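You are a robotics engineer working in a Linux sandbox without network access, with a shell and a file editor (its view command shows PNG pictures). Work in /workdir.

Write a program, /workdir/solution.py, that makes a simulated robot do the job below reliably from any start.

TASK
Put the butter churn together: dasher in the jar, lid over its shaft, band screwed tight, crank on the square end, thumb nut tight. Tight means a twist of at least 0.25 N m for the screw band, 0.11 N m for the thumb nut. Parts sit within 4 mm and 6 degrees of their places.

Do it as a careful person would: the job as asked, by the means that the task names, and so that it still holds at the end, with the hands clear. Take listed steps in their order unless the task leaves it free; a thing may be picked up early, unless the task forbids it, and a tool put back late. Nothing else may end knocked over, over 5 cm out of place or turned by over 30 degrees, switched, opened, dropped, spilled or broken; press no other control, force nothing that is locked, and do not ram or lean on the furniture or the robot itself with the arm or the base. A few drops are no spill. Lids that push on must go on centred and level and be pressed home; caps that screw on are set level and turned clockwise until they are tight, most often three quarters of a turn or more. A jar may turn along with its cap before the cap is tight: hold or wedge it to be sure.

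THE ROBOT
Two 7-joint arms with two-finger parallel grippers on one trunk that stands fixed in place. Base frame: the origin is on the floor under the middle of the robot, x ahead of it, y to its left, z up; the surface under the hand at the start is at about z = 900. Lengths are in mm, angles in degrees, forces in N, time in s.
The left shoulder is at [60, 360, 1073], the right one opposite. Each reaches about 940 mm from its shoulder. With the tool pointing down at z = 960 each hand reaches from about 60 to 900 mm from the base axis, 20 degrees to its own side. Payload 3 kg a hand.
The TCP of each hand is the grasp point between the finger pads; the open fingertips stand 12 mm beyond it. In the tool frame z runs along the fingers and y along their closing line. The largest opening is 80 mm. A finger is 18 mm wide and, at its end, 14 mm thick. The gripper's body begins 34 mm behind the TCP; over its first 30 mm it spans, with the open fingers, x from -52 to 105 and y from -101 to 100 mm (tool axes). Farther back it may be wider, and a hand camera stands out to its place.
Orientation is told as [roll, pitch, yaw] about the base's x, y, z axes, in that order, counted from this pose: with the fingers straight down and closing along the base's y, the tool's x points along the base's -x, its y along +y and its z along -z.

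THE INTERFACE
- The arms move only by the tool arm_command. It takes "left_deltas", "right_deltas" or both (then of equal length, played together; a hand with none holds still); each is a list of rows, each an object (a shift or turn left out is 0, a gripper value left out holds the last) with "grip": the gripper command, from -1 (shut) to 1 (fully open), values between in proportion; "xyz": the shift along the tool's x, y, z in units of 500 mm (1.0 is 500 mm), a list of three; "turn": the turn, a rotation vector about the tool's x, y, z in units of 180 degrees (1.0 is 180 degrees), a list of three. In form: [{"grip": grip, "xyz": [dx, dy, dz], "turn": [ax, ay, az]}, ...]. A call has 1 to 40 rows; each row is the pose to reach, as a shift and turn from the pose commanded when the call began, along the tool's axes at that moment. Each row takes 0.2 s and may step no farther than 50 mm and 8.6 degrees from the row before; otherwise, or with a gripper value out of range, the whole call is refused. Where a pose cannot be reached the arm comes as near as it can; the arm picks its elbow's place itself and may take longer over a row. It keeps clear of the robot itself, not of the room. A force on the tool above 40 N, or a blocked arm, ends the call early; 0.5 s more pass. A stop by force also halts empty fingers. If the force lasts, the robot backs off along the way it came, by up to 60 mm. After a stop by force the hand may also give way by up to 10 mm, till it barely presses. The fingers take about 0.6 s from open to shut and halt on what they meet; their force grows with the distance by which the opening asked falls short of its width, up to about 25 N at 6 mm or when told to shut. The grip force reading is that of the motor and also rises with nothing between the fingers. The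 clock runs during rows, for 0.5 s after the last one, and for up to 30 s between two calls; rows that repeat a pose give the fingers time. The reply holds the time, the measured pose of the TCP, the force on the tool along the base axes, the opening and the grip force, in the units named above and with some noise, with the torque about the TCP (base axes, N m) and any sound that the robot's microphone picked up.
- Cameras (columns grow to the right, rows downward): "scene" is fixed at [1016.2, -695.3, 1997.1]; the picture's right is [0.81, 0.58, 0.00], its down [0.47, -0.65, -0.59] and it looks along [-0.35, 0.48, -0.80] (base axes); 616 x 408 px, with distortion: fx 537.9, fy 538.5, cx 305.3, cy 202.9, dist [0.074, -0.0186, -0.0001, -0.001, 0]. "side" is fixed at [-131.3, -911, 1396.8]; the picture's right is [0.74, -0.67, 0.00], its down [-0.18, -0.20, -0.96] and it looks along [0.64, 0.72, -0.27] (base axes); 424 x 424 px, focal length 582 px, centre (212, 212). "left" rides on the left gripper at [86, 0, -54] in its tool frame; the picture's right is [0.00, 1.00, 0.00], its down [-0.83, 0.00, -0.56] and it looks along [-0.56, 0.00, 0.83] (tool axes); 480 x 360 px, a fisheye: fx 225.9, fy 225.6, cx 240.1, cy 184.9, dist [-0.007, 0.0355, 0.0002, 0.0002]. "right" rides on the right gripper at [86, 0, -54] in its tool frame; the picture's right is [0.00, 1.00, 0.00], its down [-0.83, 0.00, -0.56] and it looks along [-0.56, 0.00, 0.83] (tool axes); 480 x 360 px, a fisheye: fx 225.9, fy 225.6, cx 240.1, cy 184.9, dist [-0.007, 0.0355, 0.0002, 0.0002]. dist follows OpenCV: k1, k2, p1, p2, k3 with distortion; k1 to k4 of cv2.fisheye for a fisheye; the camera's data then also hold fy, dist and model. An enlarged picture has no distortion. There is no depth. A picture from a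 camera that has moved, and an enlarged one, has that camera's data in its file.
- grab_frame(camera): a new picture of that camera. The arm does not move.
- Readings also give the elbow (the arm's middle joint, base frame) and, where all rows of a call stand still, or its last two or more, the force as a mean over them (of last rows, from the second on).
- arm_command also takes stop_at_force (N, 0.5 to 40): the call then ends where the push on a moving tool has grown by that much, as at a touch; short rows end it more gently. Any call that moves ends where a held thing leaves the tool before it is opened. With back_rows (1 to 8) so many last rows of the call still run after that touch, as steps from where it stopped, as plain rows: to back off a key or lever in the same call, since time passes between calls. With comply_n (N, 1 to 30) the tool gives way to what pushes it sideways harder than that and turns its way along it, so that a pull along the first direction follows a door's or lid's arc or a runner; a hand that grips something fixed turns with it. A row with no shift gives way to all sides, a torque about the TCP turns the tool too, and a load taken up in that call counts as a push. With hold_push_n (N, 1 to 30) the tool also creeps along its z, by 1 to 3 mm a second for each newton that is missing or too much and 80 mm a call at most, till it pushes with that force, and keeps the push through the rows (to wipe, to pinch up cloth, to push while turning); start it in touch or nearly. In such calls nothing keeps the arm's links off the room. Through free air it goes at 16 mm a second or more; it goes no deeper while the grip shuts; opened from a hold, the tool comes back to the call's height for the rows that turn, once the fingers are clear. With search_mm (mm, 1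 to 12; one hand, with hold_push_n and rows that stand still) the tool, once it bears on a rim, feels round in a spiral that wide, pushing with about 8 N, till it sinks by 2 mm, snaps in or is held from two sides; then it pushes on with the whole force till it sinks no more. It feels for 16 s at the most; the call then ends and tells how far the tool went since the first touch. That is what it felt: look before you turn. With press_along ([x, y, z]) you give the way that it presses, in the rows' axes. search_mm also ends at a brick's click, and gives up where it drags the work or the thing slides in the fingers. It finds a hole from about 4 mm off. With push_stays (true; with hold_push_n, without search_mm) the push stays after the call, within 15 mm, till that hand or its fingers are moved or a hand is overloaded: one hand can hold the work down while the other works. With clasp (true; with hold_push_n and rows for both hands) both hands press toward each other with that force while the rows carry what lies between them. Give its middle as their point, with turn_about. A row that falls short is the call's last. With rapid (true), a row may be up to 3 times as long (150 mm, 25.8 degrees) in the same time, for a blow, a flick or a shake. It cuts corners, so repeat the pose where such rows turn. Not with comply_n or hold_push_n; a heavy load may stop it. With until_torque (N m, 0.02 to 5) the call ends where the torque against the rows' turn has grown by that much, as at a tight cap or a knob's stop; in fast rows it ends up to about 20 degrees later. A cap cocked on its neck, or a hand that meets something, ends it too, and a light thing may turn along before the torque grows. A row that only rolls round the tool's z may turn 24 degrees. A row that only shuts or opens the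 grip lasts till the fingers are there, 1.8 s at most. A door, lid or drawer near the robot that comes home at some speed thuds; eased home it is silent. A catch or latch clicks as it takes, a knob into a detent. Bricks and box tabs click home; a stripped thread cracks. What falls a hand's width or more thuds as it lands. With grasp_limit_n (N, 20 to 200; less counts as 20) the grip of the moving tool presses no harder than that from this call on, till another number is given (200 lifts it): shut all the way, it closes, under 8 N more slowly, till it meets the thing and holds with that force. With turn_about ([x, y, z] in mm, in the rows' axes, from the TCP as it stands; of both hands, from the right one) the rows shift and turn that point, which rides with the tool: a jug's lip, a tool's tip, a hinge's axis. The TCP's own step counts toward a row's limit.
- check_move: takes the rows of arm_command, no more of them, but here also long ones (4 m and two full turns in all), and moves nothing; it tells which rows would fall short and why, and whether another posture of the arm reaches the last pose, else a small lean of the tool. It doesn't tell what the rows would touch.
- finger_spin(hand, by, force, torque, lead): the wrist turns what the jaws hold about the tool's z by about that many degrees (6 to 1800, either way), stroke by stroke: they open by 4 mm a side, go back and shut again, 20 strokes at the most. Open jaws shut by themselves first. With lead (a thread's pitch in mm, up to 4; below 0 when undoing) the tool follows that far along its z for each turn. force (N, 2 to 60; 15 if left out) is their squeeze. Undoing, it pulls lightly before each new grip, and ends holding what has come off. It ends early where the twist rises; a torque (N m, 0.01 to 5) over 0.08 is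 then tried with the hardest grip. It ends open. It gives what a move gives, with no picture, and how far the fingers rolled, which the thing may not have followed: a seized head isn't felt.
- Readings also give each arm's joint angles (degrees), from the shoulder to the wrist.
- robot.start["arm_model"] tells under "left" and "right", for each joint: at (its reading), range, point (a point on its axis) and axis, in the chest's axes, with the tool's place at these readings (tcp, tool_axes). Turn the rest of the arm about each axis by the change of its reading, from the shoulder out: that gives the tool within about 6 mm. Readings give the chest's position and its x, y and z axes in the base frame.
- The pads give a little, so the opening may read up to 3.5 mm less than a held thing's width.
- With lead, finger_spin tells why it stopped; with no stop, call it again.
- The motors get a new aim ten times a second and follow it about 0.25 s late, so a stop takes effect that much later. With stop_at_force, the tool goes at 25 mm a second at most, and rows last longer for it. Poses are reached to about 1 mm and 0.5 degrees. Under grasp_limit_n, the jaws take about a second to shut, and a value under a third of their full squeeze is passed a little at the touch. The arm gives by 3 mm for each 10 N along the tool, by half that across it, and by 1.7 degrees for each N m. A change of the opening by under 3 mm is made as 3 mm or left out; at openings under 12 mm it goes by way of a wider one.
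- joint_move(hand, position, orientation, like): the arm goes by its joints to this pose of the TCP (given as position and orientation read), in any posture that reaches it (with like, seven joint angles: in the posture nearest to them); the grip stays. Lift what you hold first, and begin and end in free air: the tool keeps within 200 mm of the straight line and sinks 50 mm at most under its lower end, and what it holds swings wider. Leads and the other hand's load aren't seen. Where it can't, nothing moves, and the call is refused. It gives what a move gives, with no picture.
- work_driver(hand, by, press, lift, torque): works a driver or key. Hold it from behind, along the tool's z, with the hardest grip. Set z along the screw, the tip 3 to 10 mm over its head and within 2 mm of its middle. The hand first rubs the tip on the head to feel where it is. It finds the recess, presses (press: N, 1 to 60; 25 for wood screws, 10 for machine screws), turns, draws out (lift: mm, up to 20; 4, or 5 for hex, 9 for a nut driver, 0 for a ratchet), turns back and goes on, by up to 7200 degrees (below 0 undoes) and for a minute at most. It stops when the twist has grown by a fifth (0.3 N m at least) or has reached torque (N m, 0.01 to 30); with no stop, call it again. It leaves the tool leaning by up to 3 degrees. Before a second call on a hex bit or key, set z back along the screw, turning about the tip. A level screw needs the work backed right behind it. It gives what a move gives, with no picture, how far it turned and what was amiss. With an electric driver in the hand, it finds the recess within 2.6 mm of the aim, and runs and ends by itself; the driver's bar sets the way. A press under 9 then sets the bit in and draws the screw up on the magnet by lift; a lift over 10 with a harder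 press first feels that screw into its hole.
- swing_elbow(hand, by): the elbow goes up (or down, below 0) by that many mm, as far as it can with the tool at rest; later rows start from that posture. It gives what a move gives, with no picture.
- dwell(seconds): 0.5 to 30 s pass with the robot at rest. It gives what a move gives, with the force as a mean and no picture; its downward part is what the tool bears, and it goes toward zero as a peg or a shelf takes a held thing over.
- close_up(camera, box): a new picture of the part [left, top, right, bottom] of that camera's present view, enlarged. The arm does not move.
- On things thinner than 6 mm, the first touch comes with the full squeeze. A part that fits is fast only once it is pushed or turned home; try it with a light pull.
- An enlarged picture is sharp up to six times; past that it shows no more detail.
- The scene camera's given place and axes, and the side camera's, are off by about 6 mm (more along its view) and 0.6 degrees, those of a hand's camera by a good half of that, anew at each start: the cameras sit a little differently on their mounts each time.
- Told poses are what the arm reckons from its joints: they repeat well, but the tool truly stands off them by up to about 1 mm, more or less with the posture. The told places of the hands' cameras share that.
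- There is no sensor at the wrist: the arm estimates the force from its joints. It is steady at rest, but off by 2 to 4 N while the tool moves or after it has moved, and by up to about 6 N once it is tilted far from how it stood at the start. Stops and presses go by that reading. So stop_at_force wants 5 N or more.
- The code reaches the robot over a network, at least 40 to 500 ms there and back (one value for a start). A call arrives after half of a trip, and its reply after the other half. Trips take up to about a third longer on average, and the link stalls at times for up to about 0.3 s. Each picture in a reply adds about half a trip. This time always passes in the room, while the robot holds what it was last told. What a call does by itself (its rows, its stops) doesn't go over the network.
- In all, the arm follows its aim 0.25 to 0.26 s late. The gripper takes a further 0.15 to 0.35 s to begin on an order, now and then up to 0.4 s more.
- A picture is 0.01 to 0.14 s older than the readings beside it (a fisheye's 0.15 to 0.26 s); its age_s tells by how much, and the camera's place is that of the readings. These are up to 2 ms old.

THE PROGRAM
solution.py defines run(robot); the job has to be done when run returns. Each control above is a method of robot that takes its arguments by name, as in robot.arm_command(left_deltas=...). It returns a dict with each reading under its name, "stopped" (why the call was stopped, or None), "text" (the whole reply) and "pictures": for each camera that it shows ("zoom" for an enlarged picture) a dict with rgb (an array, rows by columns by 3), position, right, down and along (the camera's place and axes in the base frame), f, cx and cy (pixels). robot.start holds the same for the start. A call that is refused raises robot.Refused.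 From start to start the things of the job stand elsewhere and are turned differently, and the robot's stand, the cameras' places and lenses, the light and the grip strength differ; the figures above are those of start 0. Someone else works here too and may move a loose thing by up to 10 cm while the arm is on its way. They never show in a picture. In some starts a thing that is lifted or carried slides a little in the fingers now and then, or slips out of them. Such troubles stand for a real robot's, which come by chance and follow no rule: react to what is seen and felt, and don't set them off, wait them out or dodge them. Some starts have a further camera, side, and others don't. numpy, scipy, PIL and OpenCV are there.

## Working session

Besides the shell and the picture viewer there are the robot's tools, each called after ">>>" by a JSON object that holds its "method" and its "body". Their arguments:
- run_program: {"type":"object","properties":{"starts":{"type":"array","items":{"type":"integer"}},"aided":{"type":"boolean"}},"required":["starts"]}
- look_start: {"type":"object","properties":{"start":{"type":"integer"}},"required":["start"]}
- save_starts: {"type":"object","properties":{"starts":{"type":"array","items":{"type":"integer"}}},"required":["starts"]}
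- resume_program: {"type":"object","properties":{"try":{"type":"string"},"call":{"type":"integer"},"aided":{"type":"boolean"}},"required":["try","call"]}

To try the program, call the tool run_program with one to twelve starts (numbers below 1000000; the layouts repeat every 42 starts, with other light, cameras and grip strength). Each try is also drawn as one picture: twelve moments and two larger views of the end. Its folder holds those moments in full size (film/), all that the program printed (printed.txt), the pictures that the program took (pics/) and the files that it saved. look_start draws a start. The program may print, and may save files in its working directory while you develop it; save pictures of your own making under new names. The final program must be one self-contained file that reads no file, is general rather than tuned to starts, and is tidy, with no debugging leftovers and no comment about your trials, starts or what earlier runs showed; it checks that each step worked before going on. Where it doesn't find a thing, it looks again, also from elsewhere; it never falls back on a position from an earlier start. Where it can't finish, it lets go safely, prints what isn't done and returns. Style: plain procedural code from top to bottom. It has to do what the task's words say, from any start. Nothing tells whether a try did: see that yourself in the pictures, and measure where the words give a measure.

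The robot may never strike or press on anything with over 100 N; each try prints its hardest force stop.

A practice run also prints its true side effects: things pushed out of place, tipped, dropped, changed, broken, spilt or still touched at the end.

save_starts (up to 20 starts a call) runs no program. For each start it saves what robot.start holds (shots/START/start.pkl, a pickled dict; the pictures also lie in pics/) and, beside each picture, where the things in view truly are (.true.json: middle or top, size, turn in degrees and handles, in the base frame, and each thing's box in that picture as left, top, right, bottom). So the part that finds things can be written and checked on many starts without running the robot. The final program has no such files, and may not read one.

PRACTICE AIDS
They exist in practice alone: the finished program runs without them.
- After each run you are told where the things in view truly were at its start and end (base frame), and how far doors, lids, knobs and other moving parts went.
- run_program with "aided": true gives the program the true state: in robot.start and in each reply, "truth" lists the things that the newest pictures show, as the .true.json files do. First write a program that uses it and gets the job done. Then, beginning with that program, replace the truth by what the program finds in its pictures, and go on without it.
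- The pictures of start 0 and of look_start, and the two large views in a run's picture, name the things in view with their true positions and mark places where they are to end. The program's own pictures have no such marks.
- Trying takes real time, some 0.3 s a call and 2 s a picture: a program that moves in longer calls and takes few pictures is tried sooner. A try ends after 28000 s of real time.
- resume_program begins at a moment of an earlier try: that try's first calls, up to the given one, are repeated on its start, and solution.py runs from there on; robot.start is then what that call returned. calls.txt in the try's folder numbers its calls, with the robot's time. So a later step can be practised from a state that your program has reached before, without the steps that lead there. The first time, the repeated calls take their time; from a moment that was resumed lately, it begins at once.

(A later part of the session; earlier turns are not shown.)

```bash
cd /workdir/dev; cat head.py geo.py arm.py vision.py
```

```text
"""Put the butter churn together: dasher, lid, screw band, crank and thumb nut.

Both hand cameras look the counter over. The parts are found by fitting their outlines to the pictures, and all else
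that stands about is mapped so that the arms keep clear of it. Each part is taken, measured in the fingers, felt down
onto its seat and checked there. The band and the nut are run down and then tightened while the other hand steadies
the work. After a setback the counter is looked over again and the step is taken up anew.

Lengths are in mm, angles in degrees, and poses are 4 x 4 matrices in the base frame.
"""

import cv2
import numpy as np
from scipy import ndimage
from scipy.spatial import cKDTree
from scipy.spatial.transform import Rotation

HANDS = ('left', 'right')
STATE = {}

# ---------------------------------------------------------------- poses

DOWN = np.diag([-1.0, 1.0, -1.0])


def pose(p=(0, 0, 0), R=None):
    T = np.eye(4)
    T[:3, 3] = p
    if R is not None:
        T[:3, :3] = R
    return T


def spin(axis, degrees):
    return Rotation.from_euler(axis, degrees, degrees=True).as_matrix()


def inv(T):
    return pose(-T[:3, :3].T @ T[:3, 3], T[:3, :3].T)


def apply(T, points):
    return np.asarray(points, float) @ T[:3, :3].T + T[:3, 3]


def nudged(T, d):
    """T shifted by d[:3] mm and turned about its own origin by d[3:] degrees (outer axes)."""
    return pose(T[:3, 3] + d[:3], Rotation.from_rotvec(d[3:6], degrees=True).as_matrix() @ T[:3, :3])


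def gap(A, B):
    """The nudge that takes A to B."""
    return np.r_[B[:3, 3] - A[:3, 3], Rotation.from_matrix(B[:3, :3] @ A[:3, :3].T).as_rotvec(degrees=True)]


def raised(T, dz):
    return pose(T[:3, 3] + [0, 0, dz], T[:3, :3])


def tilt_of(T):
    return np.degrees(np.arccos(np.clip(T[2, 2], -1, 1)))


def yaw_of(T):
    return np.degrees(np.arctan2(T[1, 0], T[0, 0]))


def wrapped(degrees, near=0.0, period=360):
    """The angle that differs from degrees by whole periods and lies nearest to near."""
    return (degrees - near + period / 2) % period - period / 2 + near


def unit(v):
    return v / np.maximum(np.linalg.norm(v, axis=-1, keepdims=True), 1e-9)


# ---------------------------------------------------------------- the arms' geometry
# A stance is a tool pose written as x, y, z, yaw, lean, roll. With a positive lean the camera's side of the hand dips.


def pose_of(stances):
    stances = np.asarray(stances, float)
    T = np.zeros(stances.shape[:-1] + (4, 4))
    turn = Rotation.from_euler('ZYX', stances[..., 3:].reshape(-1, 3) * [1, -1, 1], degrees=True).as_matrix()
    T[..., :3, :3], T[..., :3, 3], T[..., 3, 3] = (turn @ DOWN).reshape(T[..., :3, :3].shape), stances[..., :3], 1
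    return T


def stance_of(hand, T, near=None):
    """The stance of a tool pose, with the yaw within half a turn of near, or else of the wrist's middle."""
    angles = Rotation.from_matrix((T[..., :3, :3] @ DOWN).reshape(-1, 3, 3)).as_euler('ZYX', degrees=True) * [1, -1, 1]
    stances = np.concatenate([T[..., :3, 3], angles.reshape(T.shape[:-2] + (3,))], -1)
    stances[..., 3] = wrapped(stances[..., 3], middle_yaw(hand, stances) if near is None else near)
    return stances


def middle_yaw(hand, points):
    """The yaw from which the wrist can turn about as far to either side."""
    return bearing(hand, points) + (45 if hand == 'right' else -45)


def shoulder(hand):
    return apply(STATE['chest'], STATE['arms'][hand]['point'][0])


def bearing(hand, points):
    way = np.asarray(points)[..., :2] - shoulder(hand)[:2]
    return np.degrees(np.arctan2(way[..., 1], way[..., 0]))


def links(hand, q):
    """For rows of joint angles: the tool's axes and place, and a point on each joint with its axis."""
    arm = STATE['arms'][hand]
    R, p = np.tile(STATE['chest'][:3, :3], (len(q), 1, 1)), STATE['chest'][:3, 3]
    points, axes = [], []
    for axis, point, angle in zip(unit(np.array(arm['axis'])), np.array(arm['point']), np.radians(q - arm['at']).T):
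        points.append(R @ point + p), axes.append(R @ axis)
        R = R @ Rotation.from_rotvec(angle[:, None] * axis).as_matrix()
        p = points[-1] - R @ point
    return R @ np.array(arm['tool_axes']).T, R @ arm['tcp'] + p, np.stack(points, 1), np.stack(axes, 1)


def follow(hand, q, routes):
    """Play routes of stances through from the joint angles q, as the arm would.

    Returns the joint angles at each stance and the ease up to there: the least distance in degrees from a joint's end,
    from the stretched arm and from a swinging shoulder. It is negative where the arm would fall short.
    """
    low, high = np.array(STATE['arms'][hand]['range']).T + np.array([[0, 0, 0, 30, 0, 0, 0], [0] * 7])
    q = np.tile(q, (len(routes), 1)) if np.ndim(q) == 1 else np.array(q, float)
    ease, angles, eases = np.full(len(q), 99.0), [], []
    for a, b in zip(routes.swapaxes(0, 1), routes.swapaxes(0, 1)[1:]):
        count = int((abs(b - a) / [30, 30, 30, 9, 6, 6]).max()) + 1
        for share in np.r_[np.arange(1, count + 1) / count, 1]:
            T = pose_of(a + share * (b - a))
            R, p, points, axes = links(hand, q)
            miss = np.c_[(T[:, :3, 3] - p) / 1000, Rotation.from_matrix(T[:, :3, :3] @ R.swapaxes(1, 2)).as_rotvec()]
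            J = np.concatenate([np.cross(axes, p[:, None] - points) / 1000, axes], 2)
            step = np.degrees(J @ np.linalg.solve(J.swapaxes(1, 2) @ J + 1e-5 * np.eye(6), miss[..., None]))[..., 0]
            q = q + np.clip(step, -40, 40)
            ease = np.minimum(ease, np.minimum(np.minimum(q - low, high - q).min(1), 2 * (30 - abs(step).max(1))))
        angles.append(q), eases.append(ease)
    return np.stack(angles, 1), np.stack(eases, 1)


# ---------------------------------------------------------------- fitting shapes to pictures


def make_view(picture, T, blockers=()):
    """A picture with its camera's pose and the shapes that hide parts of it."""
    return {'T': T, 'f': np.array([picture['f'], picture.get('fy', picture['f'])]),
            'c': np.array([picture['cx'], picture['cy']]) - 0.5, 'model': picture.get('model'), 'dist': picture.get('dist'),
            'rgb': picture['rgb'], 'tone': np.log(picture['rgb'].astype(np.float32) + 40), 'blockers': list(blockers), 'slopes': {}}


def bent(angle, k):
    return angle * np.polyval(np.r_[k[::-1], 1], angle * angle)


def project(view, points):
    q = apply(inv(view['T']), points)
    if view['model'] == 'fisheye':
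        r = np.hypot(q[..., :1], q[..., 1:2]) + 1e-9
        flat = q[..., :2] / r * bent(np.arctan2(r, q[..., 2:]), view['dist'])
    else:
        flat = q[..., :2] / np.maximum(q[..., 2:], 1.0)
    return flat * view['f'] + view['c']


def in_picture(view, uv, border=3):
    h, w = view['rgb'].shape[:2]
    inside = (uv[..., 0] > border) & (uv[..., 0] < w - border) & (uv[..., 1] > border) & (uv[..., 1] < h - border)
    if view['model'] == 'fisheye':
        inside &= np.linalg.norm(uv - view['c'], axis=-1) < 0.5 * w
    return inside


def unblocked(view, points):
    clear = np.ones(len(points), bool)
    for shape, T in view['blockers']:
        clear &= ~hidden(apply(inv(T), points), apply(inv(T), view['T'][:3, 3]), shape, 0.8)
    return clear


def sample(image, uv):
    flat = uv.reshape(-1, 2).astype(np.float32)
    padded = np.zeros((-(-len(flat) // 1024) * 1024, 2), np.float32)
    padded[:len(flat)] = flat
    out = cv2.remap(image, padded.reshape(-1, 1024, 2), None, cv2.INTER_LINEAR, borderMode=cv2.BORDER_REPLICATE)
    return out.reshape((-1,) + image.shape[2:])[:len(flat)].reshape(uv.shape[:-1] + image.shape[2:])


def pixels_per_mm(view, point):
    return np.linalg.norm(project(view, point + view['T'][:3, 0]) - project(view, point))


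def visible_edges(view, shape, T, step):
    """The edge points of a shape at T that the view shows: in the shape's frame, with their normals in the picture."""
    eye = apply(inv(T), view['T'][:3, 3])
    points, ways, pieces = outline(shape, eye, step)
    uv = project(view, apply(T, points))
    along = project(view, apply(T, points + 0.1 * ways)) - uv
    keep = ~hidden(points, eye, shape) & unblocked(view, apply(T, points)) & in_picture(view, uv)
    return points[keep], unit(along[keep]) @ [[0, -1], [1, 0]], pieces[keep]


def edge_strength(view, uv, normals, blur):
    """How clearly an edge with these normals passes through the pixels uv, from 0 to 1."""
    blur = round(max(blur, 0.7), 1)
    if blur not in view['slopes']:
        soft = cv2.GaussianBlur(view['tone'], (0, 0), blur)
        gx, gy = (cv2.Sobel(soft, cv2.CV_32F, dx, 1 - dx, scale=blur / 8) for dx in (1, 0))
        view['slopes'][blur] = np.dstack([(gx * gx).sum(2), (gx * gy).sum(2), (gy * gy).sum(2)])
    xx, xy, yy = np.moveaxis(sample(view['slopes'][blur], uv), -1, 0)
    nx, ny = normals[..., 0], normals[..., 1]
    across = xx * nx * nx + 2 * xy * nx * ny + yy * ny * ny
    return np.maximum(across - 2 * (xx + yy - across), 0) / (xx + yy + 0.06 ** 2) * in_picture(view, uv)


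def search(views, shape, poses, shifts, grain):
    """The best of the poses, each shifted by each of shifts, with its score."""
    best = (None, -1.0)
    for T in np.reshape(poses, (-1, 4, 4)):
        total, count = np.zeros(len(shifts)), 1e-9
        for view in views:
            points, normals, _ = visible_edges(view, shape, T, 1.5 * grain)
            if len(points):
                uv = project(view, apply(T, points) + shifts[:, None])
                total += edge_strength(view, uv, normals, 0.6 * grain * pixels_per_mm(view, apply(T, points.mean(0)))).sum(1)
                count += len(points)
        if total.max() / count > best[1]:
            best = (nudged(T, np.r_[shifts[total.argmax()], 0, 0, 0]), total.max() / count)
    return best


def grid(reach, grain):
    """Shifts on a lattice that reaches so far along x, y and z."""
    axes = [np.arange(-int(r / grain), int(r / grain) + 1) * grain for r in reach]
    return np.stack(np.meshgrid(*axes), -1).reshape(-1, 3).astype(float)


def nearest_edges(view, uv, normals, window):
    """How far along its normal the picture's edge lies from each point (pixels), and how clear it is."""
    steps = np.arange(-2 * (int(window) + 4), 2 * (int(window) + 4) + 1) / 2
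    beside = normals @ [[0, 1], [-1, 0]]
    strip = uv[:, None, None] + normals[:, None, None] * steps[:, None, None] + beside[:, None, None] * np.arange(-2, 3)[:, None]
    profile = sample(view['tone'], strip).mean(2)
    slope = np.linalg.norm(ndimage.gaussian_filter1d(profile, 2.0, axis=1, order=1, mode='nearest'), axis=2) * 2
    peak = np.zeros(slope.shape, bool)
    peak[:, 1:-1] = (slope[:, 1:-1] >= slope[:, :-2]) & (slope[:, 1:-1] > slope[:, 2:]) & (abs(steps[1:-1]) <= window)
    k = np.clip((peak * np.sqrt(slope) * np.exp(-(steps / window) ** 2)).argmax(1), 1, len(steps) - 2)
    a, b, c = (slope[np.arange(len(k)), k + j] for j in (-1, 0, 1))
    found = peak[np.arange(len(k)), k]
    offset = steps[k] + 0.25 * np.clip((a - c) / np.minimum(a - 2 * b + c, -1e-9), -1, 1)
    return offset, found * b ** 2 / (b ** 2 + 0.04 ** 2)


def fit(views, shape, T, doubt, reach=2.0, prior=None, step=1.0, axes=np.eye(3)):
    """Move a shape from T until its edges lie on the pictures' edges.

    doubt gives the standard deviations (mm, degrees) by which it may be off prior, along and about axes. Returns the
    pose and the share of its visible edges that the pictures bear out.
    """
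    prior = T if prior is None else prior
    stiff = np.kron(np.eye(2), axes) @ np.diag(1 / np.maximum(doubt, 1e-3) ** 2) @ np.kron(np.eye(2), axes).T
    support = 0.0
    for window in np.geomspace(reach, 0.3, 8):
        rows, misses, weights, borne = [], [], [], []
        for view in views:
            points, normals, _ = visible_edges(view, shape, T, step)
            if len(points) < 5:
                continue
            scale = pixels_per_mm(view, apply(T, points.mean(0)))
            uv = project(view, apply(T, points))
            span = max(window * scale, 2.5)
            offset, clear = nearest_edges(view, uv, normals, span)
            moved = [project(view, apply(nudged(T, 0.01 * e), points)) - uv for e in np.eye(6)]
            rows.append(np.stack([(m * normals).sum(1) for m in moved], 1) * 100 / span)
            misses.append(offset / span), weights.append(clear), borne.append(clear * (abs(offset) < 0.7 * span))
        if not rows:
            return T, 0.0
        J, miss, weight = np.vstack(rows), np.concatenate(misses), np.concatenate(weights)
        d = np.zeros(6)
        for _ in range(4):
            w = weight / (1 + ((miss - J @ d) / 0.3) ** 2)
            d = np.linalg.solve(J.T @ (w[:, None] * J) + stiff, J.T @ (w * miss) + stiff @ gap(T, prior))
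        T, support = nudged(T, d), np.concatenate(borne).mean()
    return T, support
```

```bash
cd /workdir/dev; cat motion.py scene.py dev.py; cat b.sh final.sh lg.sh mkres.sh sv.py
```

```text
# ---------------------------------------------------------------- moving and looking


def act(control, **arguments):
    reply = getattr(STATE['robot'], control)(**arguments)
    if 'left_position' in reply:
        STATE['read'] = reply
    heard(reply)  # dev
    return reply


def reading(hand, what):
    return np.array(STATE['read'][hand + '_' + what], float)


def tool(hand):
    return pose(reading(hand, 'position'), spin('xyz', reading(hand, 'orientation')) @ DOWN)


def commanded(hand):
    return STATE['aims'].setdefault(hand, (tool(hand), 0))[0]


def send(paths, opening=None, **options):
    """One call that takes each hand through its tool poses. Keeps track of the commanded poses, from which rows count."""
    deltas = {}
    for hand, poses in paths.items():
        steps = [gap(np.eye(4), inv(commanded(hand)) @ T) for T in poses]
        grip = {} if opening is None else {'grip': float(np.clip(opening / 40 - 1, -1, 1))}
        deltas[hand + '_deltas'] = [dict(grip, xyz=(d[:3] / 500).tolist(), turn=(d[3:] / 180).tolist()) for d in steps]
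    reply = act('arm_command', **deltas, **options)
    arrived = not reply['stopped']
    for hand, poses in paths.items():
        STATE['yaws'][hand] = stance_of(hand, tool(hand), STATE['yaws'][hand])[3]
        miss, count = gap(poses[-1], tool(hand)), STATE['aims'].pop(hand)[1]
        there = np.linalg.norm(miss[:3]) < 2.5 and np.linalg.norm(miss[3:]) < 1.3
        if there and not reply['stopped'] and 'hold_push_n' not in options:
            STATE['aims'][hand] = (nudged(poses[-1], miss / (count + 1)), min(count + 1, 6))
        arrived &= there or 'out of reach' not in reply['text']
    return arrived


def rows_through(hand, targets, step):
    """The stances of the rows that lead from the commanded pose through the targets.

    A target is a stance, whose yaw tells which way round the hand turns, or a tool pose, which it reaches the short way.
    """
    a, rows = stance_of(hand, commanded(hand), STATE['yaws'][hand]), []
    for target in targets if isinstance(targets, list) else [targets]:
        b = target if target.ndim == 1 else stance_of(hand, target, a[3])
        turn = np.hypot(b[3] - a[3], np.linalg.norm(b[4:] - a[4:])) + 0.7 * abs(b[5] - a[5])
        count = int(max(np.linalg.norm(b[:3] - a[:3]) / step, turn / 8.0)) + 1
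        a, rows = b, rows + [a + (b - a) * k / count for k in range(1, count + 1)]
    return rows


def move_hands(targets, opening=None, step=45.0, rest=0, **options):
    """Take each hand through one or more targets in straight lines. Tells whether they got there."""
    rows = {hand: rows_through(hand, goals, step) for hand, goals in targets.items()}
    total = max(map(len, rows.values())) + rest
    rows = {hand: np.array(own + own[-1:] * (total - len(own))) for hand, own in rows.items()}
    done = 0
    while done < total:
        swing = np.max([abs(own[done:, 3:] - own[done, 3:]).sum(1) for own in rows.values()], 0)
        count = min(40, np.argmax(np.r_[swing, 999] > 165))
        if not send({hand: pose_of(own[done:done + count]) for hand, own in rows.items()}, opening, **options):
            return False
        done += count
    return True


def move(hand, targets, opening=None, step=45.0, rest=0, **options):
    return move_hands({hand: targets}, opening, step, rest, **options)


def jaws(hand, opening, **options):
    """Drive the fingers to this opening and return the width they then have."""
    act('arm_command', **{hand + '_deltas': [{'grip': float(np.clip(opening / 40 - 1, -1, 1))}]}, **options)
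    return float(reading(hand, 'grip_width'))


def turned(T, centre, degrees, rise=0.0):
    """T turned about the upright line through centre."""
    return pose(np.add(centre, [0, 0, rise]), spin('z', degrees)) @ pose(-np.asarray(centre)) @ T


def hand_view(hand, picture):
    return make_view(picture, tool(hand) @ STATE['cameras'][hand], [(gripper_shape(reading(hand, 'grip_width')), tool(hand))])


def zoom(hand, points, border=10.0):
    """An enlarged view of these points and so many mm around them from this hand's camera."""
    lens = dict(STATE['lenses'][hand], T=tool(hand) @ STATE['cameras'][hand])
    size = np.array(lens['rgb'].shape[1::-1])
    uv = np.clip(project(lens, points), 0, size)
    half = np.clip(np.ptp(uv, axis=0).max() / 2 + border * pixels_per_mm(lens, points.mean(0)), 40, 170)
    middle = np.clip((uv.min(0) + uv.max(0)) / 2, half, size - half)
    box = np.r_[middle - half, middle + half].round().astype(int).tolist()
    return keep(hand_view(hand, act('close_up', camera=hand, box=box)['pictures']['zoom']), hand)  # dev
    return hand_view(hand, act('close_up', camera=hand, box=box)['pictures']['zoom'])


def calibrate(hand):
    """Find how the hand's camera sits on its mount, from where it sees the fingers."""
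    view = dict(zoom(hand, apply(tool(hand), [[0, 0, -3]]), 46), T=STATE['cameras'][hand], blockers=[])
    shape = finger_edges(reading(hand, 'grip_width'))
    T = search([view], shape, np.eye(4), grid([9, 9, 9], 1), 1)[0]
    T, support = fit([view], shape, T, np.array([4, 4, 4, 0.3, 0.3, 0.3]), prior=np.eye(4), step=0.6)
    STATE['cameras'][hand] = inv(T) @ view['T']
    return support


def begin(robot):
    STATE.clear()
    STATE.update(robot=robot, read=robot.start, arms=robot.start['arm_model'], floor=901.0,
                 chest=pose(robot.start['chest position'], np.array(robot.start['chest axes']).T),
                 parts={}, clutter=np.zeros((0, 3)), held=None, fitted=[], tight=[], failed=[],
                 aims={}, yaws={}, trails={}, postures={}, lenses={}, cameras={}, calibrated={})
    for hand in HANDS:
        picture = robot.start['pictures'][hand]
        u, _, v = np.linalg.svd(np.array([picture['right'], picture['down'], picture['along']]).T)
        STATE['lenses'][hand] = make_view(picture, pose(picture['position'], u @ v))
        STATE['cameras'][hand] = inv(tool(hand)) @ STATE['lenses'][hand]['T']
        STATE['yaws'][hand] = stance_of(hand, tool(hand))[3]


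# ---------------------------------------------------------------- the counter and what stands on it

CELL = 4.0
CORNER = np.array([320.0, -640.0])
CELLS = (200, 320)
LAYERS = 28

# What a part looks like from afar: rings of one colour, each as (colour, radius, height).
MARKS = {
    'jar': [('edge', 29.3, 150), ('edge', 46, 112), ('edge', 30, 141), ('bare', 62, 0)],
    'dasher': [('gold', 0, 20), ('gold', 0, 60), ('gold', 0, 112), ('gold', 0, 150), ('bare', 36, 150), ('bare', 50, 0)],
    'lid': [('red', 4, 20), ('pale', 23, 6), ('bare', 46, 0)],
    'band': [('gold', 30, 14), ('bare', 9, 0), ('bare', 52, 0)],
    'crank': [('red', 4, 6), ('bare', 26, 0)],
    'nut': [('gold', 4, 6), ('bare', 24, 0), ('bare', 12, 60)],
}


def cell_points(height, stride=1):
    x, y = np.meshgrid(*(c + CELL * np.arange(0, n, stride) for c, n in zip(CORNER, CELLS)), indexing='ij')
    return np.stack([x, y, np.full(x.shape, STATE['floor'] + height)], -1)


def above(value, limit, width):
    return 0.5 + 0.5 * np.tanh((value - limit) / width)


def open_pixels(view):
    """Which pixels of a fisheye picture show the room, rather than the hand or what it holds."""
    h, w = view['rgb'].shape[:2]
    uv = np.stack(np.meshgrid(np.arange(1.0, w, 3), np.arange(1.0, h, 3)), -1).reshape(-1, 2)
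    flat = (uv - view['c']) / view['f']
    angle = np.linspace(0, 1.5, 100)
    angle = np.interp(np.linalg.norm(flat, axis=1), bent(angle, view['dist']), angle)[:, None]
    clear = unblocked(view, apply(view['T'], 400 * np.c_[unit(flat) * np.sin(angle), np.cos(angle)])) & in_picture(view, uv)
    return cv2.resize(ndimage.minimum_filter(clear.reshape(h // 3, w // 3), 3).astype(np.float32), (w, h))


def colours(view):
    """For each pixel: whether it shows the room, and how far it is bare counter, brass or wood, red, pale, on an edge."""
    if 'colours' not in view:
        shown, rgb = open_pixels(view), cv2.GaussianBlur(view['rgb'].astype(np.float32), (0, 0), 0.6)
        uv = project(view, cell_points(0, 3)[13:])
        ground = sample(rgb, uv[sample(shown, uv) > 0.5])
        ground = np.median(ground[ground.sum(1) <= np.percentile(ground.sum(1), 50)], 0)
        r, g, b = np.moveaxis(np.log((rgb + 8) / (ground + 8)), 2, 0)
        gold, red = above(g - b, 0.08, 0.08) * above(g, 0.45, 0.25), above(r - g, 0.35, 0.15) * above(r, 0.45, 0.25)
        plain = (1 - gold) * (1 - red)
        maps = {'shown': 1, 'bare': plain * above(-g, -0.85, 0.2), 'gold': gold, 'red': red, 'pale': plain * above(g, 0.6, 0.4),
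                'edge': above(ndimage.gaussian_gradient_magnitude(view['tone'].mean(2), 0.8), 0.035, 0.025)}
        maps['clear'] = ndimage.minimum_filter(maps['bare'], 3) > 0.75
        view['colours'] = {name: (shown * values).astype(np.float32) for name, values in maps.items()}
    return view['colours']


def colour_sums(views, names, points):
    """For each of these colours, its sum over the views at these points."""
    pixels = [project(view, points) for view in views]
    return [sum(sample(colours(view)[name], uv) for view, uv in zip(views, pixels)) for name in names]


def likely_places(views, name):
    """For each cell, how well the colours around it agree with this part standing there."""
    score = np.ones(CELLS)
    for colour, radius, height in MARKS[name]:
        total, shown = colour_sums(views, (colour, 'shown'), cell_points(height))
        steps = np.arange(-int(radius / CELL) - 1, int(radius / CELL) + 2)
        ring = np.maximum(1 - abs(np.hypot(*np.meshgrid(steps, steps)) - radius / CELL), 0)
        score *= cv2.filter2D(total, -1, ring / ring.sum()) / (cv2.filter2D(shown, -1, ring / ring.sum()) + 0.3)
    return score


def on_map(cells, points):
    """The values that a map of the counter has under these points."""
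    return sample(cells.astype(np.float32), ((points[..., :2] - CORNER) / CELL)[..., ::-1])


def inland(points):
    """How far these points are inside the counter's edge."""
    return on_map(CELL * ndimage.distance_transform_edt(STATE['counter']), points)


def map_counter(views):
    """Find where the counter is and what space over it is taken.

    Space is free where the bare counter is seen through it. The rest is taken where it hides counter that is known
    to be bare, or where it reaches all the way down.
    """
    bare, gold, red, shown = colour_sums(views, ('bare', 'gold', 'red', 'shown'), cell_points(0))
    patches = ndimage.label(ndimage.binary_opening(gold + red < 0.3 * shown - 0.4, iterations=4))[0]
    counter = np.maximum.accumulate(patches == np.bincount(patches[patches > 0]).argmax(), 0)
    STATE['counter'] = cv2.morphologyEx(counter.astype(np.uint8), cv2.MORPH_CLOSE, np.ones((1, 45))) > 0
    bare = ndimage.binary_erosion((bare > 0.5 * shown + 0.5) & STATE['counter'])
    points = np.stack([cell_points(2 * CELL * (k + 1), 2) for k in range(LAYERS)], 2)
    clear, hiding, shown = np.zeros((3,) + points.shape[:-1])
    for view in views:
        eye, uv = view['T'][:3, 3], project(view, points)
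        beyond = eye + (points - eye) * (STATE['floor'] - eye[2]) / (points[..., 2:] - eye[2])
        clear += sample(colours(view)['clear'], uv)
        shown += sample(colours(view)['shown'], uv)
        hiding += (sample(colours(view)['shown'] - colours(view)['bare'], uv) > 0.6) * on_map(bare, beyond)
    unseen = (clear < 0.7) & STATE['counter'][::2, ::2, None]
    lumps = ndimage.label(np.minimum.accumulate(unseen, 2) | (unseen & (hiding > 2.5)), np.ones((3, 3, 3)))[0]
    sure = (lumps > 0) & (np.bincount(lumps.ravel())[lumps] > 15)
    doubtful = (clear < 0.3 + 0.12 * shown) & ((shown > 7.5) | (hiding > 2.5))
    STATE['taken'] = ndimage.binary_dilation(sure, iterations=14, mask=doubtful)


def find(views, name, shape, also=()):
    """Where the views show this part standing, among the likeliest places and those given: its pose and its score."""
    likely = likely_places(views, name) * (inland(cell_points(0)) > 12.5)
    peaks = np.argsort(-(likely * (likely == ndimage.maximum_filter(likely, 9))).ravel())[:6]
    turns, along_arm = range(0, {'crank': 360, 'dasher': 90}.get(name, 1), 12), (0, 22, 44) if name == 'crank' else [0]
    guesses, found = [pose(R=spin('z', a)) @ pose([-x, 0, 0]) for a in turns for x in along_arm], []
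    for place in list(cell_points(0).reshape(-1, 3)[peaks]) + list(also):
        near = [view for view in views if sample(colours(view)['shown'], project(view, place[None]))[0] > 0.5]
        near = sorted(near, key=lambda view: np.linalg.norm(view['T'][:3, 3] - place))[:6]
        T = search(near, shape, pose(place) @ np.array(guesses), grid([12, 12, 0], 3), 3)[0]
        found.append(search(near, shape, [T @ pose(R=spin('z', a)) for a in (-5, 0, 5)], grid([3, 3, 0], 1), 1))
    return max(found, key=lambda f: f[1] * (on_map(ndimage.maximum_filter(likely, 5), f[0][None, :3, 3])[0] + 0.01) ** 0.25)


def size_of(name):
    return np.ptp(surface(SHAPES[name]), axis=0).max()


def middle_of(name, T):
    return apply(T, surface(SHAPES[name], 3)).mean(0)


def laid(name, R, place):
    """The pose with these axes in which a part rests on the counter with its middle over place."""
    points = surface(SHAPES[name], 3) @ R.T
    return pose(np.r_[place[:2] - points[:, :2].mean(0), STATE['floor'] - points[:, 2].min()], R)


def covered_places(views, known):
    """The middles of the patches where something covers the counter that is not among the known things."""
    points = cell_points(7)
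    clear, shown = colour_sums(views, ('clear', 'shown'), points)
    covered = (clear < 0.7 + 0.1 * shown) & (shown > 3) & ndimage.binary_erosion(STATE['counter'], iterations=2)
    covered[covered] = known.query(points[covered], distance_upper_bound=22)[0] > 22
    patches, count = ndimage.label(covered, np.ones((3, 3)))
    return [points[patches == k].mean(0) for k in range(1, count + 1) if (patches == k).sum() > 8]


def clutter_around(parts):
    """The taken space that is not that of these parts, as points."""
    points = np.stack([cell_points(2 * CELL * (k + 1), 2) for k in range(LAYERS)], 2)
    own = cKDTree(np.vstack([apply(P, surface(SHAPES[name], 6)) for name, P in parts.items()]))
    distance = np.zeros(STATE['taken'].shape)
    distance[STATE['taken']] = own.query(points[STATE['taken']])[0]
    lumps, count = ndimage.label(distance > 20, np.ones((3, 3, 3)))
    apart = np.r_[0, ndimage.maximum(distance, lumps, np.arange(1, count + 1))] > 60
    return points[apart[lumps]]

import pickle, types
np.set_printoptions(suppress=True, linewidth=250, precision=2)
LOG = []
def note(*a):
    out = []
    for x in a:
        if isinstance(x, np.ndarray) and x.shape == (4, 4): x = '(%.1f %.1f %.1f y%.1f t%.1f)' % (*x[:3, 3], yaw_of(x), tilt_of(x))
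        elif isinstance(x, (float, np.floating)) or (isinstance(x, np.ndarray) and x.ndim == 0): x = '%.2f' % x
        out.append(str(x))
    line = '%d c%d v%d ' % (STATE['read']['time_s'], STATE.get('calls', 0), STATE.get('n', 0)) + ' '.join(out)
    with open('log.txt', 'a') as f: f.write(line + '\n')
    if a[0] in ('SOUND', 'TRUTH'): print(line)
def heard(reply):
    STATE['calls'] = STATE.get('calls', 0) + 1
    for t in reply.get('truth') or []:
        if t['name'] in ('churn jar', 'wooden dasher', 'churn lid', 'crank', 'screw band', 'thumb nut'): STATE.setdefault('truth', {})[t['name'].split()[-1]] = t
    for l in reply['text'].split('\n'):
        if 'out of reach' in l: note('REACH', l[:400], reply['left_joint angles'], reply['right_joint angles'])
        if any(w in l.lower() for w in ('sound', 'thud', 'crack', 'click', 'microphone', 'heard')): note('SOUND', l[:150])
def rel(name):
    T = STATE.get('truth', {}); a = {'band': 'jar', 'nut': 'crank'}[name]
    return '' if name not in T or a not in T else 'rel %.0f %s %.0f' % ((T[name]['yaw'] - T[a]['yaw']) % 360, a, T[a]['yaw'])
MID={'jar':75,'dasher':98.75,'lid':16,'band':8,'nut':7}
def off(name, T):
    t = STATE.get('truth', {}).get(name)
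    if not t: return ''
    c = apply(T, [27.2, 0, 21] if name == 'crank' else [0, 0, MID[name]])
    return '{%.1f %.1f %.1f y%.0f t%s}' % (*(c - t['centre']), (yaw_of(T) - t['yaw'] + 180) % 360 - 180, t['tilt'])
def tell():
    act('grab_frame', camera='scene'); T = STATE.get('truth', {})
    note('TRUTH', ' '.join(f"{k}{[int(x) for x in T[k]['centre']]}y{T[k]['yaw']:.0f}t{T[k]['tilt']}" for k in SHAPES if k in T))
def keep(v, hand, name='z'):
    STATE['n'] = STATE.get('n', 0) + 1
    pickle.dump(dict(v, tool=tool(hand), tone=None, hand=hand, width=float(reading(hand, 'grip_width')), parts=dict(STATE['parts']), held=STATE['held'], truth=dict(STATE.get('truth', {}))), open('v%03d_%s.pkl' % (STATE['n'], name), 'wb'))
    return v
def checkpoint(name):
    note('CHECKPOINT', name)
    pickle.dump({k: v for k, v in STATE.items() if k != 'robot'}, open('state_%s.pkl' % name, 'wb'))
_act = act
def act(control, **arguments):
    reply = _act(control, **arguments)
    if control not in ('close_up', 'grab_frame', 'check_move'):
        with open('joints.txt', 'a') as f:
            for h in HANDS:
                if h + '_deltas' in arguments or arguments.get('hand') == h:
                    f.write('c%d %s %s %s\n' % (STATE['calls'], h, stance_of(h, tool(h)).round(1).tolist(), list(reply[h + '_joint angles'])))
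    return reply
#!/bin/bash
cd /workdir/dev; cat head.py geo.py shapes.py vision.py arm.py motion.py scene.py plan.py job.py dev.py $1 > ../solution.py; python3 -m py_compile ../solution.py; python3 -m pyflakes ../solution.py 2>/dev/null
#!/bin/bash
cd /workdir/dev; cat head.py geo.py shapes.py vision.py arm.py motion.py scene.py plan.py job.py | grep -v '# dev$' > ../solution.py; python3 -m py_compile ../solution.py; python3 /tmp/lint.py; rm -rf ../__pycache__; wc -l ../solution.py
#!/bin/bash
# usage: lg.sh run_start [from-pattern] [width]
sed -n "/${2:-.}/,\$p" /workdir/runs/$1/log.txt | grep -v "grip band\|grip nut\|TRUTH" | cut -d' ' -f2- | sed 's/True//; s/ t0.0//g; s/  */ /g; s/\[ /[/g' | awk '/ stroke /{printf "%s%s", (j?"\n":""), $0; j=1; next} {if(j&&/ open /){printf " o%s d%s",$4,$5} else {if(j&&/follow/){$1="";$2="";$3="";$4="";print " |" $0} else print (j?"\n":"") $0; j=0}}' | sed 's/  */ /g' | cut -c1-${3:-190}
#!/bin/bash
# usage: mkres.sh run checkpoint [python statement]
cat > /workdir/dev/res.py <<F

def run(robot):
    STATE.update(pickle.load(open('/workdir/runs/$1/state_$2.pkl', 'rb')), robot=robot)
    $3
    assemble(True)
F
/workdir/dev/b.sh res.py; grep "CHECKPOINT $2\$" /workdir/runs/$1/log.txt
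# usage: sv.py run cols size n[:shape@part,...] ...
import sys,pickle,glob,types
A=sys.argv[1:]
src=''.join(open('/workdir/dev/'+f+'.py').read() for f in 'head geo shapes vision arm motion scene plan job'.split())
exec(open('/workdir/dev/dbg.py').read()); exec(src)
def V(run,n): return LV(f'/workdir/runs/{run}/v{int(n):03d}_*.pkl')
if A and A[0]!='x':
    ims=[]
    for a in A[3:]:
        run=A[0]
        if '/' in a: run,a=a.split('/')
        n,*names=a.split(':'); v=V(run,n); items=[]
        for nm in (names[0].split(',') if names else []):
            if nm=='held': items.append((SHAPES[v['held'][1]],v['tool']@v['held'][2]))
            else: items.append((SHAPES[nm],v['parts'][nm]))
        im=draw(v,items,int(A[2]),1.5); cv2.putText(im,a,(5,18),0,.6,(0,255,255),2); ims.append(im)
    sheet(ims,'/workdir/v/a.png',int(A[1]))
```

```bash
cd /workdir/runs; cat 059_start203/printed.txt; ls 059_start203/pics | grep png | tr '\n' ' '; echo; head -c 1500 059_start203/calls.txt; echo; cat 059_start203/pics/069*.json; echo; cat 059_start202/printed.txt
```

```text
Setback: the dasher does not sit right.
Setback: there is no clear way to take the dasher.
Setback: there is no clear way to take the dasher.
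Setback: there is no clear way to take the dasher.
Setback: there is no clear way to take the dasher.
Setback: there is no clear way to take the dasher.
Setback: there is no clear way to take the dasher.
Setback: there is no clear way to take the dasher.
Not done: the dasher is not fitted.
Not done: the lid is not fitted.
Not done: the band is not fitted.
Not done: the band is not tight.
Not done: the crank is not fitted.
Not done: the nut is not fitted.
Not done: the nut is not tight.
000_left.png 000_right.png 000_scene.png 000_side.png 002_zoom.png 003_left.png 004_zoom.png 005_right.png 008_left.png 009_right.png 011_left.png 012_right.png 015_left.png 016_right.png 019_left.png 020_right.png 022_left.png 023_right.png 026_left.png 027_right.png 029_left.png 030_right.png 040_zoom.png 043_zoom.png 045_zoom.png 052_zoom.png 053_zoom.png 054_zoom.png 057_zoom.png 059_zoom.png 060_zoom.png 061_zoom.png 069_zoom.png 071_zoom.png 081_left.png 082_right.png 085_left.png 086_right.png 088_left.png 089_right.png 092_left.png 093_right.png 095_left.png 096_right.png 099_left.png 100_right.png 102_left.png 103_right.png 105_left.png 106_right.png 118_zoom.png 120_zoom.png 122_zoom.png 127_zoom.png 129_zoom.png 131_zoom.png 136_zoom.png 138_zoom.png 140_zoom.png 148_left.png 149_right.png 151_left.png 152_right.png 154_left.png 155_right.png 158_left.png 159_right.png 161_left.png 162_right.png 164_left.png 165_right.png 167_left.png 168_right.png 170_left.png 172_right.png 182_zoom.png 184_zoom.png 186_zoom.png 191_zoom.png 193_zoom.png 195_zoom.png 200_zoom.png 202_zoom.png 204_zoom.png 212_left.png 213_right.png 215_left.png 216_right.png 218_left.png 219_right.png 221_left.png 222_right.png 224_left.png 225_right.png 228_left.png 229_right.png 231_left.png 232_right.png 234_left.png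 235_right.png 245_zoom.png 247_zoom.png 249_zoom.png 253_zoom.png 256_zoom.png 258_zoom.png 262_zoom.png 264_zoom.png 266_zoom.png 275_left.png 276_right.png 278_left.png 279_right.png 281_left.png 282_right.png 284_left.png 285_right.png 287_left.png 288_right.png 290_left.png 291_right.png 293_left.png 294_right.png 296_left.png 298_right.png 308_zoom.png 310_zoom.png 312_zoom.png 316_zoom.png 318_zoom.png 320_zoom.png 325_zoom.png 327_zoom.png 329_zoom.png 337_left.png 338_right.png 340_left.png 341_right.png 343_left.png 344_right.png 346_left.png 347_right.png 349_left.png 350_right.png 352_left.png 353_right.png 355_left.png 356_right.png 358_left.png 359_right.png 369_zoom.png 371_zoom.png 373_zoom.png 378_zoom.png 380_zoom.png 382_zoom.png 386_zoom.png 388_zoom.png 390_zoom.png 398_left.png 399_right.png 401_left.png 402_right.png 404_left.png 405_right.png 407_left.png 408_right.png 410_left.png 411_right.png 413_left.png 414_right.png 416_left.png 417_right.png 419_left.png 420_right.png 430_zoom.png 432_zoom.png 434_zoom.png 438_zoom.png 440_zoom.png 442_zoom.png 446_zoom.png 448_zoom.png 450_zoom.png 458_left.png 459_right.png 461_left.png 462_right.png 464_left.png 465_right.png 467_left.png 468_right.png 470_left.png 471_right.png 474_left.png 475_right.png 477_left.png 478_right.png 480_left.png 481_right.png 490_zoom.png 492_zoom.png 494_zoom.png 499_zoom.png 501_zoom.png 503_zoom.png 507_zoom.png 509_zoom.png 511_zoom.png 
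1 1.7 s arm_command
2 2.1 s close_up
3 2.9 s grab_frame
4 3.4 s close_up
5 4.2 s grab_frame
6 6.6 s arm_command
7 6.9 s grab_frame
8 7.4 s grab_frame
9 9.8 s arm_command
10 10.1 s grab_frame
11 10.7 s grab_frame
12 13.1 s arm_command
13 13.4 s grab_frame
14 13.9 s grab_frame
15 18.1 s arm_command
16 18.4 s grab_frame
17 18.9 s grab_frame
18 22.1 s arm_command
19 22.4 s grab_frame
20 22.9 s grab_frame
21 25.3 s arm_command
22 25.6 s grab_frame
23 26.1 s grab_frame
24 28.5 s arm_command
25 28.8 s grab_frame
26 29.3 s grab_frame
27 34.1 s arm_command
28 35.1 s arm_command
29 36.1 s arm_command
30 37.2 s arm_command
31 67.6 s arm_command
32 69.5 s arm_command
33 70.7 s arm_command
34 71.0 s close_up
35 75.9 s arm_command
36 76.2 s close_up
37 79.6 s arm_command
38 79.9 s close_up
39 82.2 s arm_command
40 83.8 s arm_command
41 86.4 s arm_command
42 88.0 s arm_command
43 88.3 s close_up
44 88.8 s close_up
45 91.1 s close_up
46 93.1 s arm_command
47 93.4 s close_up
48 96.3 s arm_command
49 96.6 s close_up
50 97.1 s close_up
51 99.6 s close_up
52 109.0 s arm_command
53 112.8 s arm_command
54 114.0 s arm_command
55 115.6 s arm_command
56 116.0 s close_up
57 117.8 s arm_command
58 118.1 s close_up
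59 120.2 s arm_command
60 122.0 s arm_command
61 127.5 s arm_command
62 129.3 s arm_command
63 131.7 s joint_move
64 132.7 s arm_command
65 135.6 s arm_command
66 135.9 s grab_frame
67 136.4 s grab_frame
68 138.8 s arm_command
69 139.1 s grab_frame
70 139.6 s grab_frame
71 142.0 s arm_command
{"position": [754.4, -14.3, 1212.9], "right": [-0.5666, -0.824, -0.0005], "down": [-0.8156, 0.561, -0.142], "along": [0.1173, -0.0801, -0.9899], "f": 1138.4, "cx": 246.2, "cy": -225.9, "age_s": 0.189}
Setback: the left hand did not get there (stopped in row 4 (left hand): the held thing left the tool; the commanded pose is now the measured one).
Setback: the dasher is not where it was.
Setback: the dasher is not where it was.
Setback: the left hand did not get there (stopped in row 4 (left hand): the held thing left the tool; the commanded pose is now the measured one).
Setback: the left hand did not get there (stopped in row 4 (left hand): the held thing left the tool; the commanded pose is now the measured one).
Setback: the left hand did not get there (stopped in row 4 (left hand): the held thing left the tool; the commanded pose is now the measured one).
Setback: the dasher is not where it was.
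Setback: the dasher is not where it was.
Not done: the crank is not fitted.
Not done: the nut is not fitted.
Not done: the nut is not tight.
```

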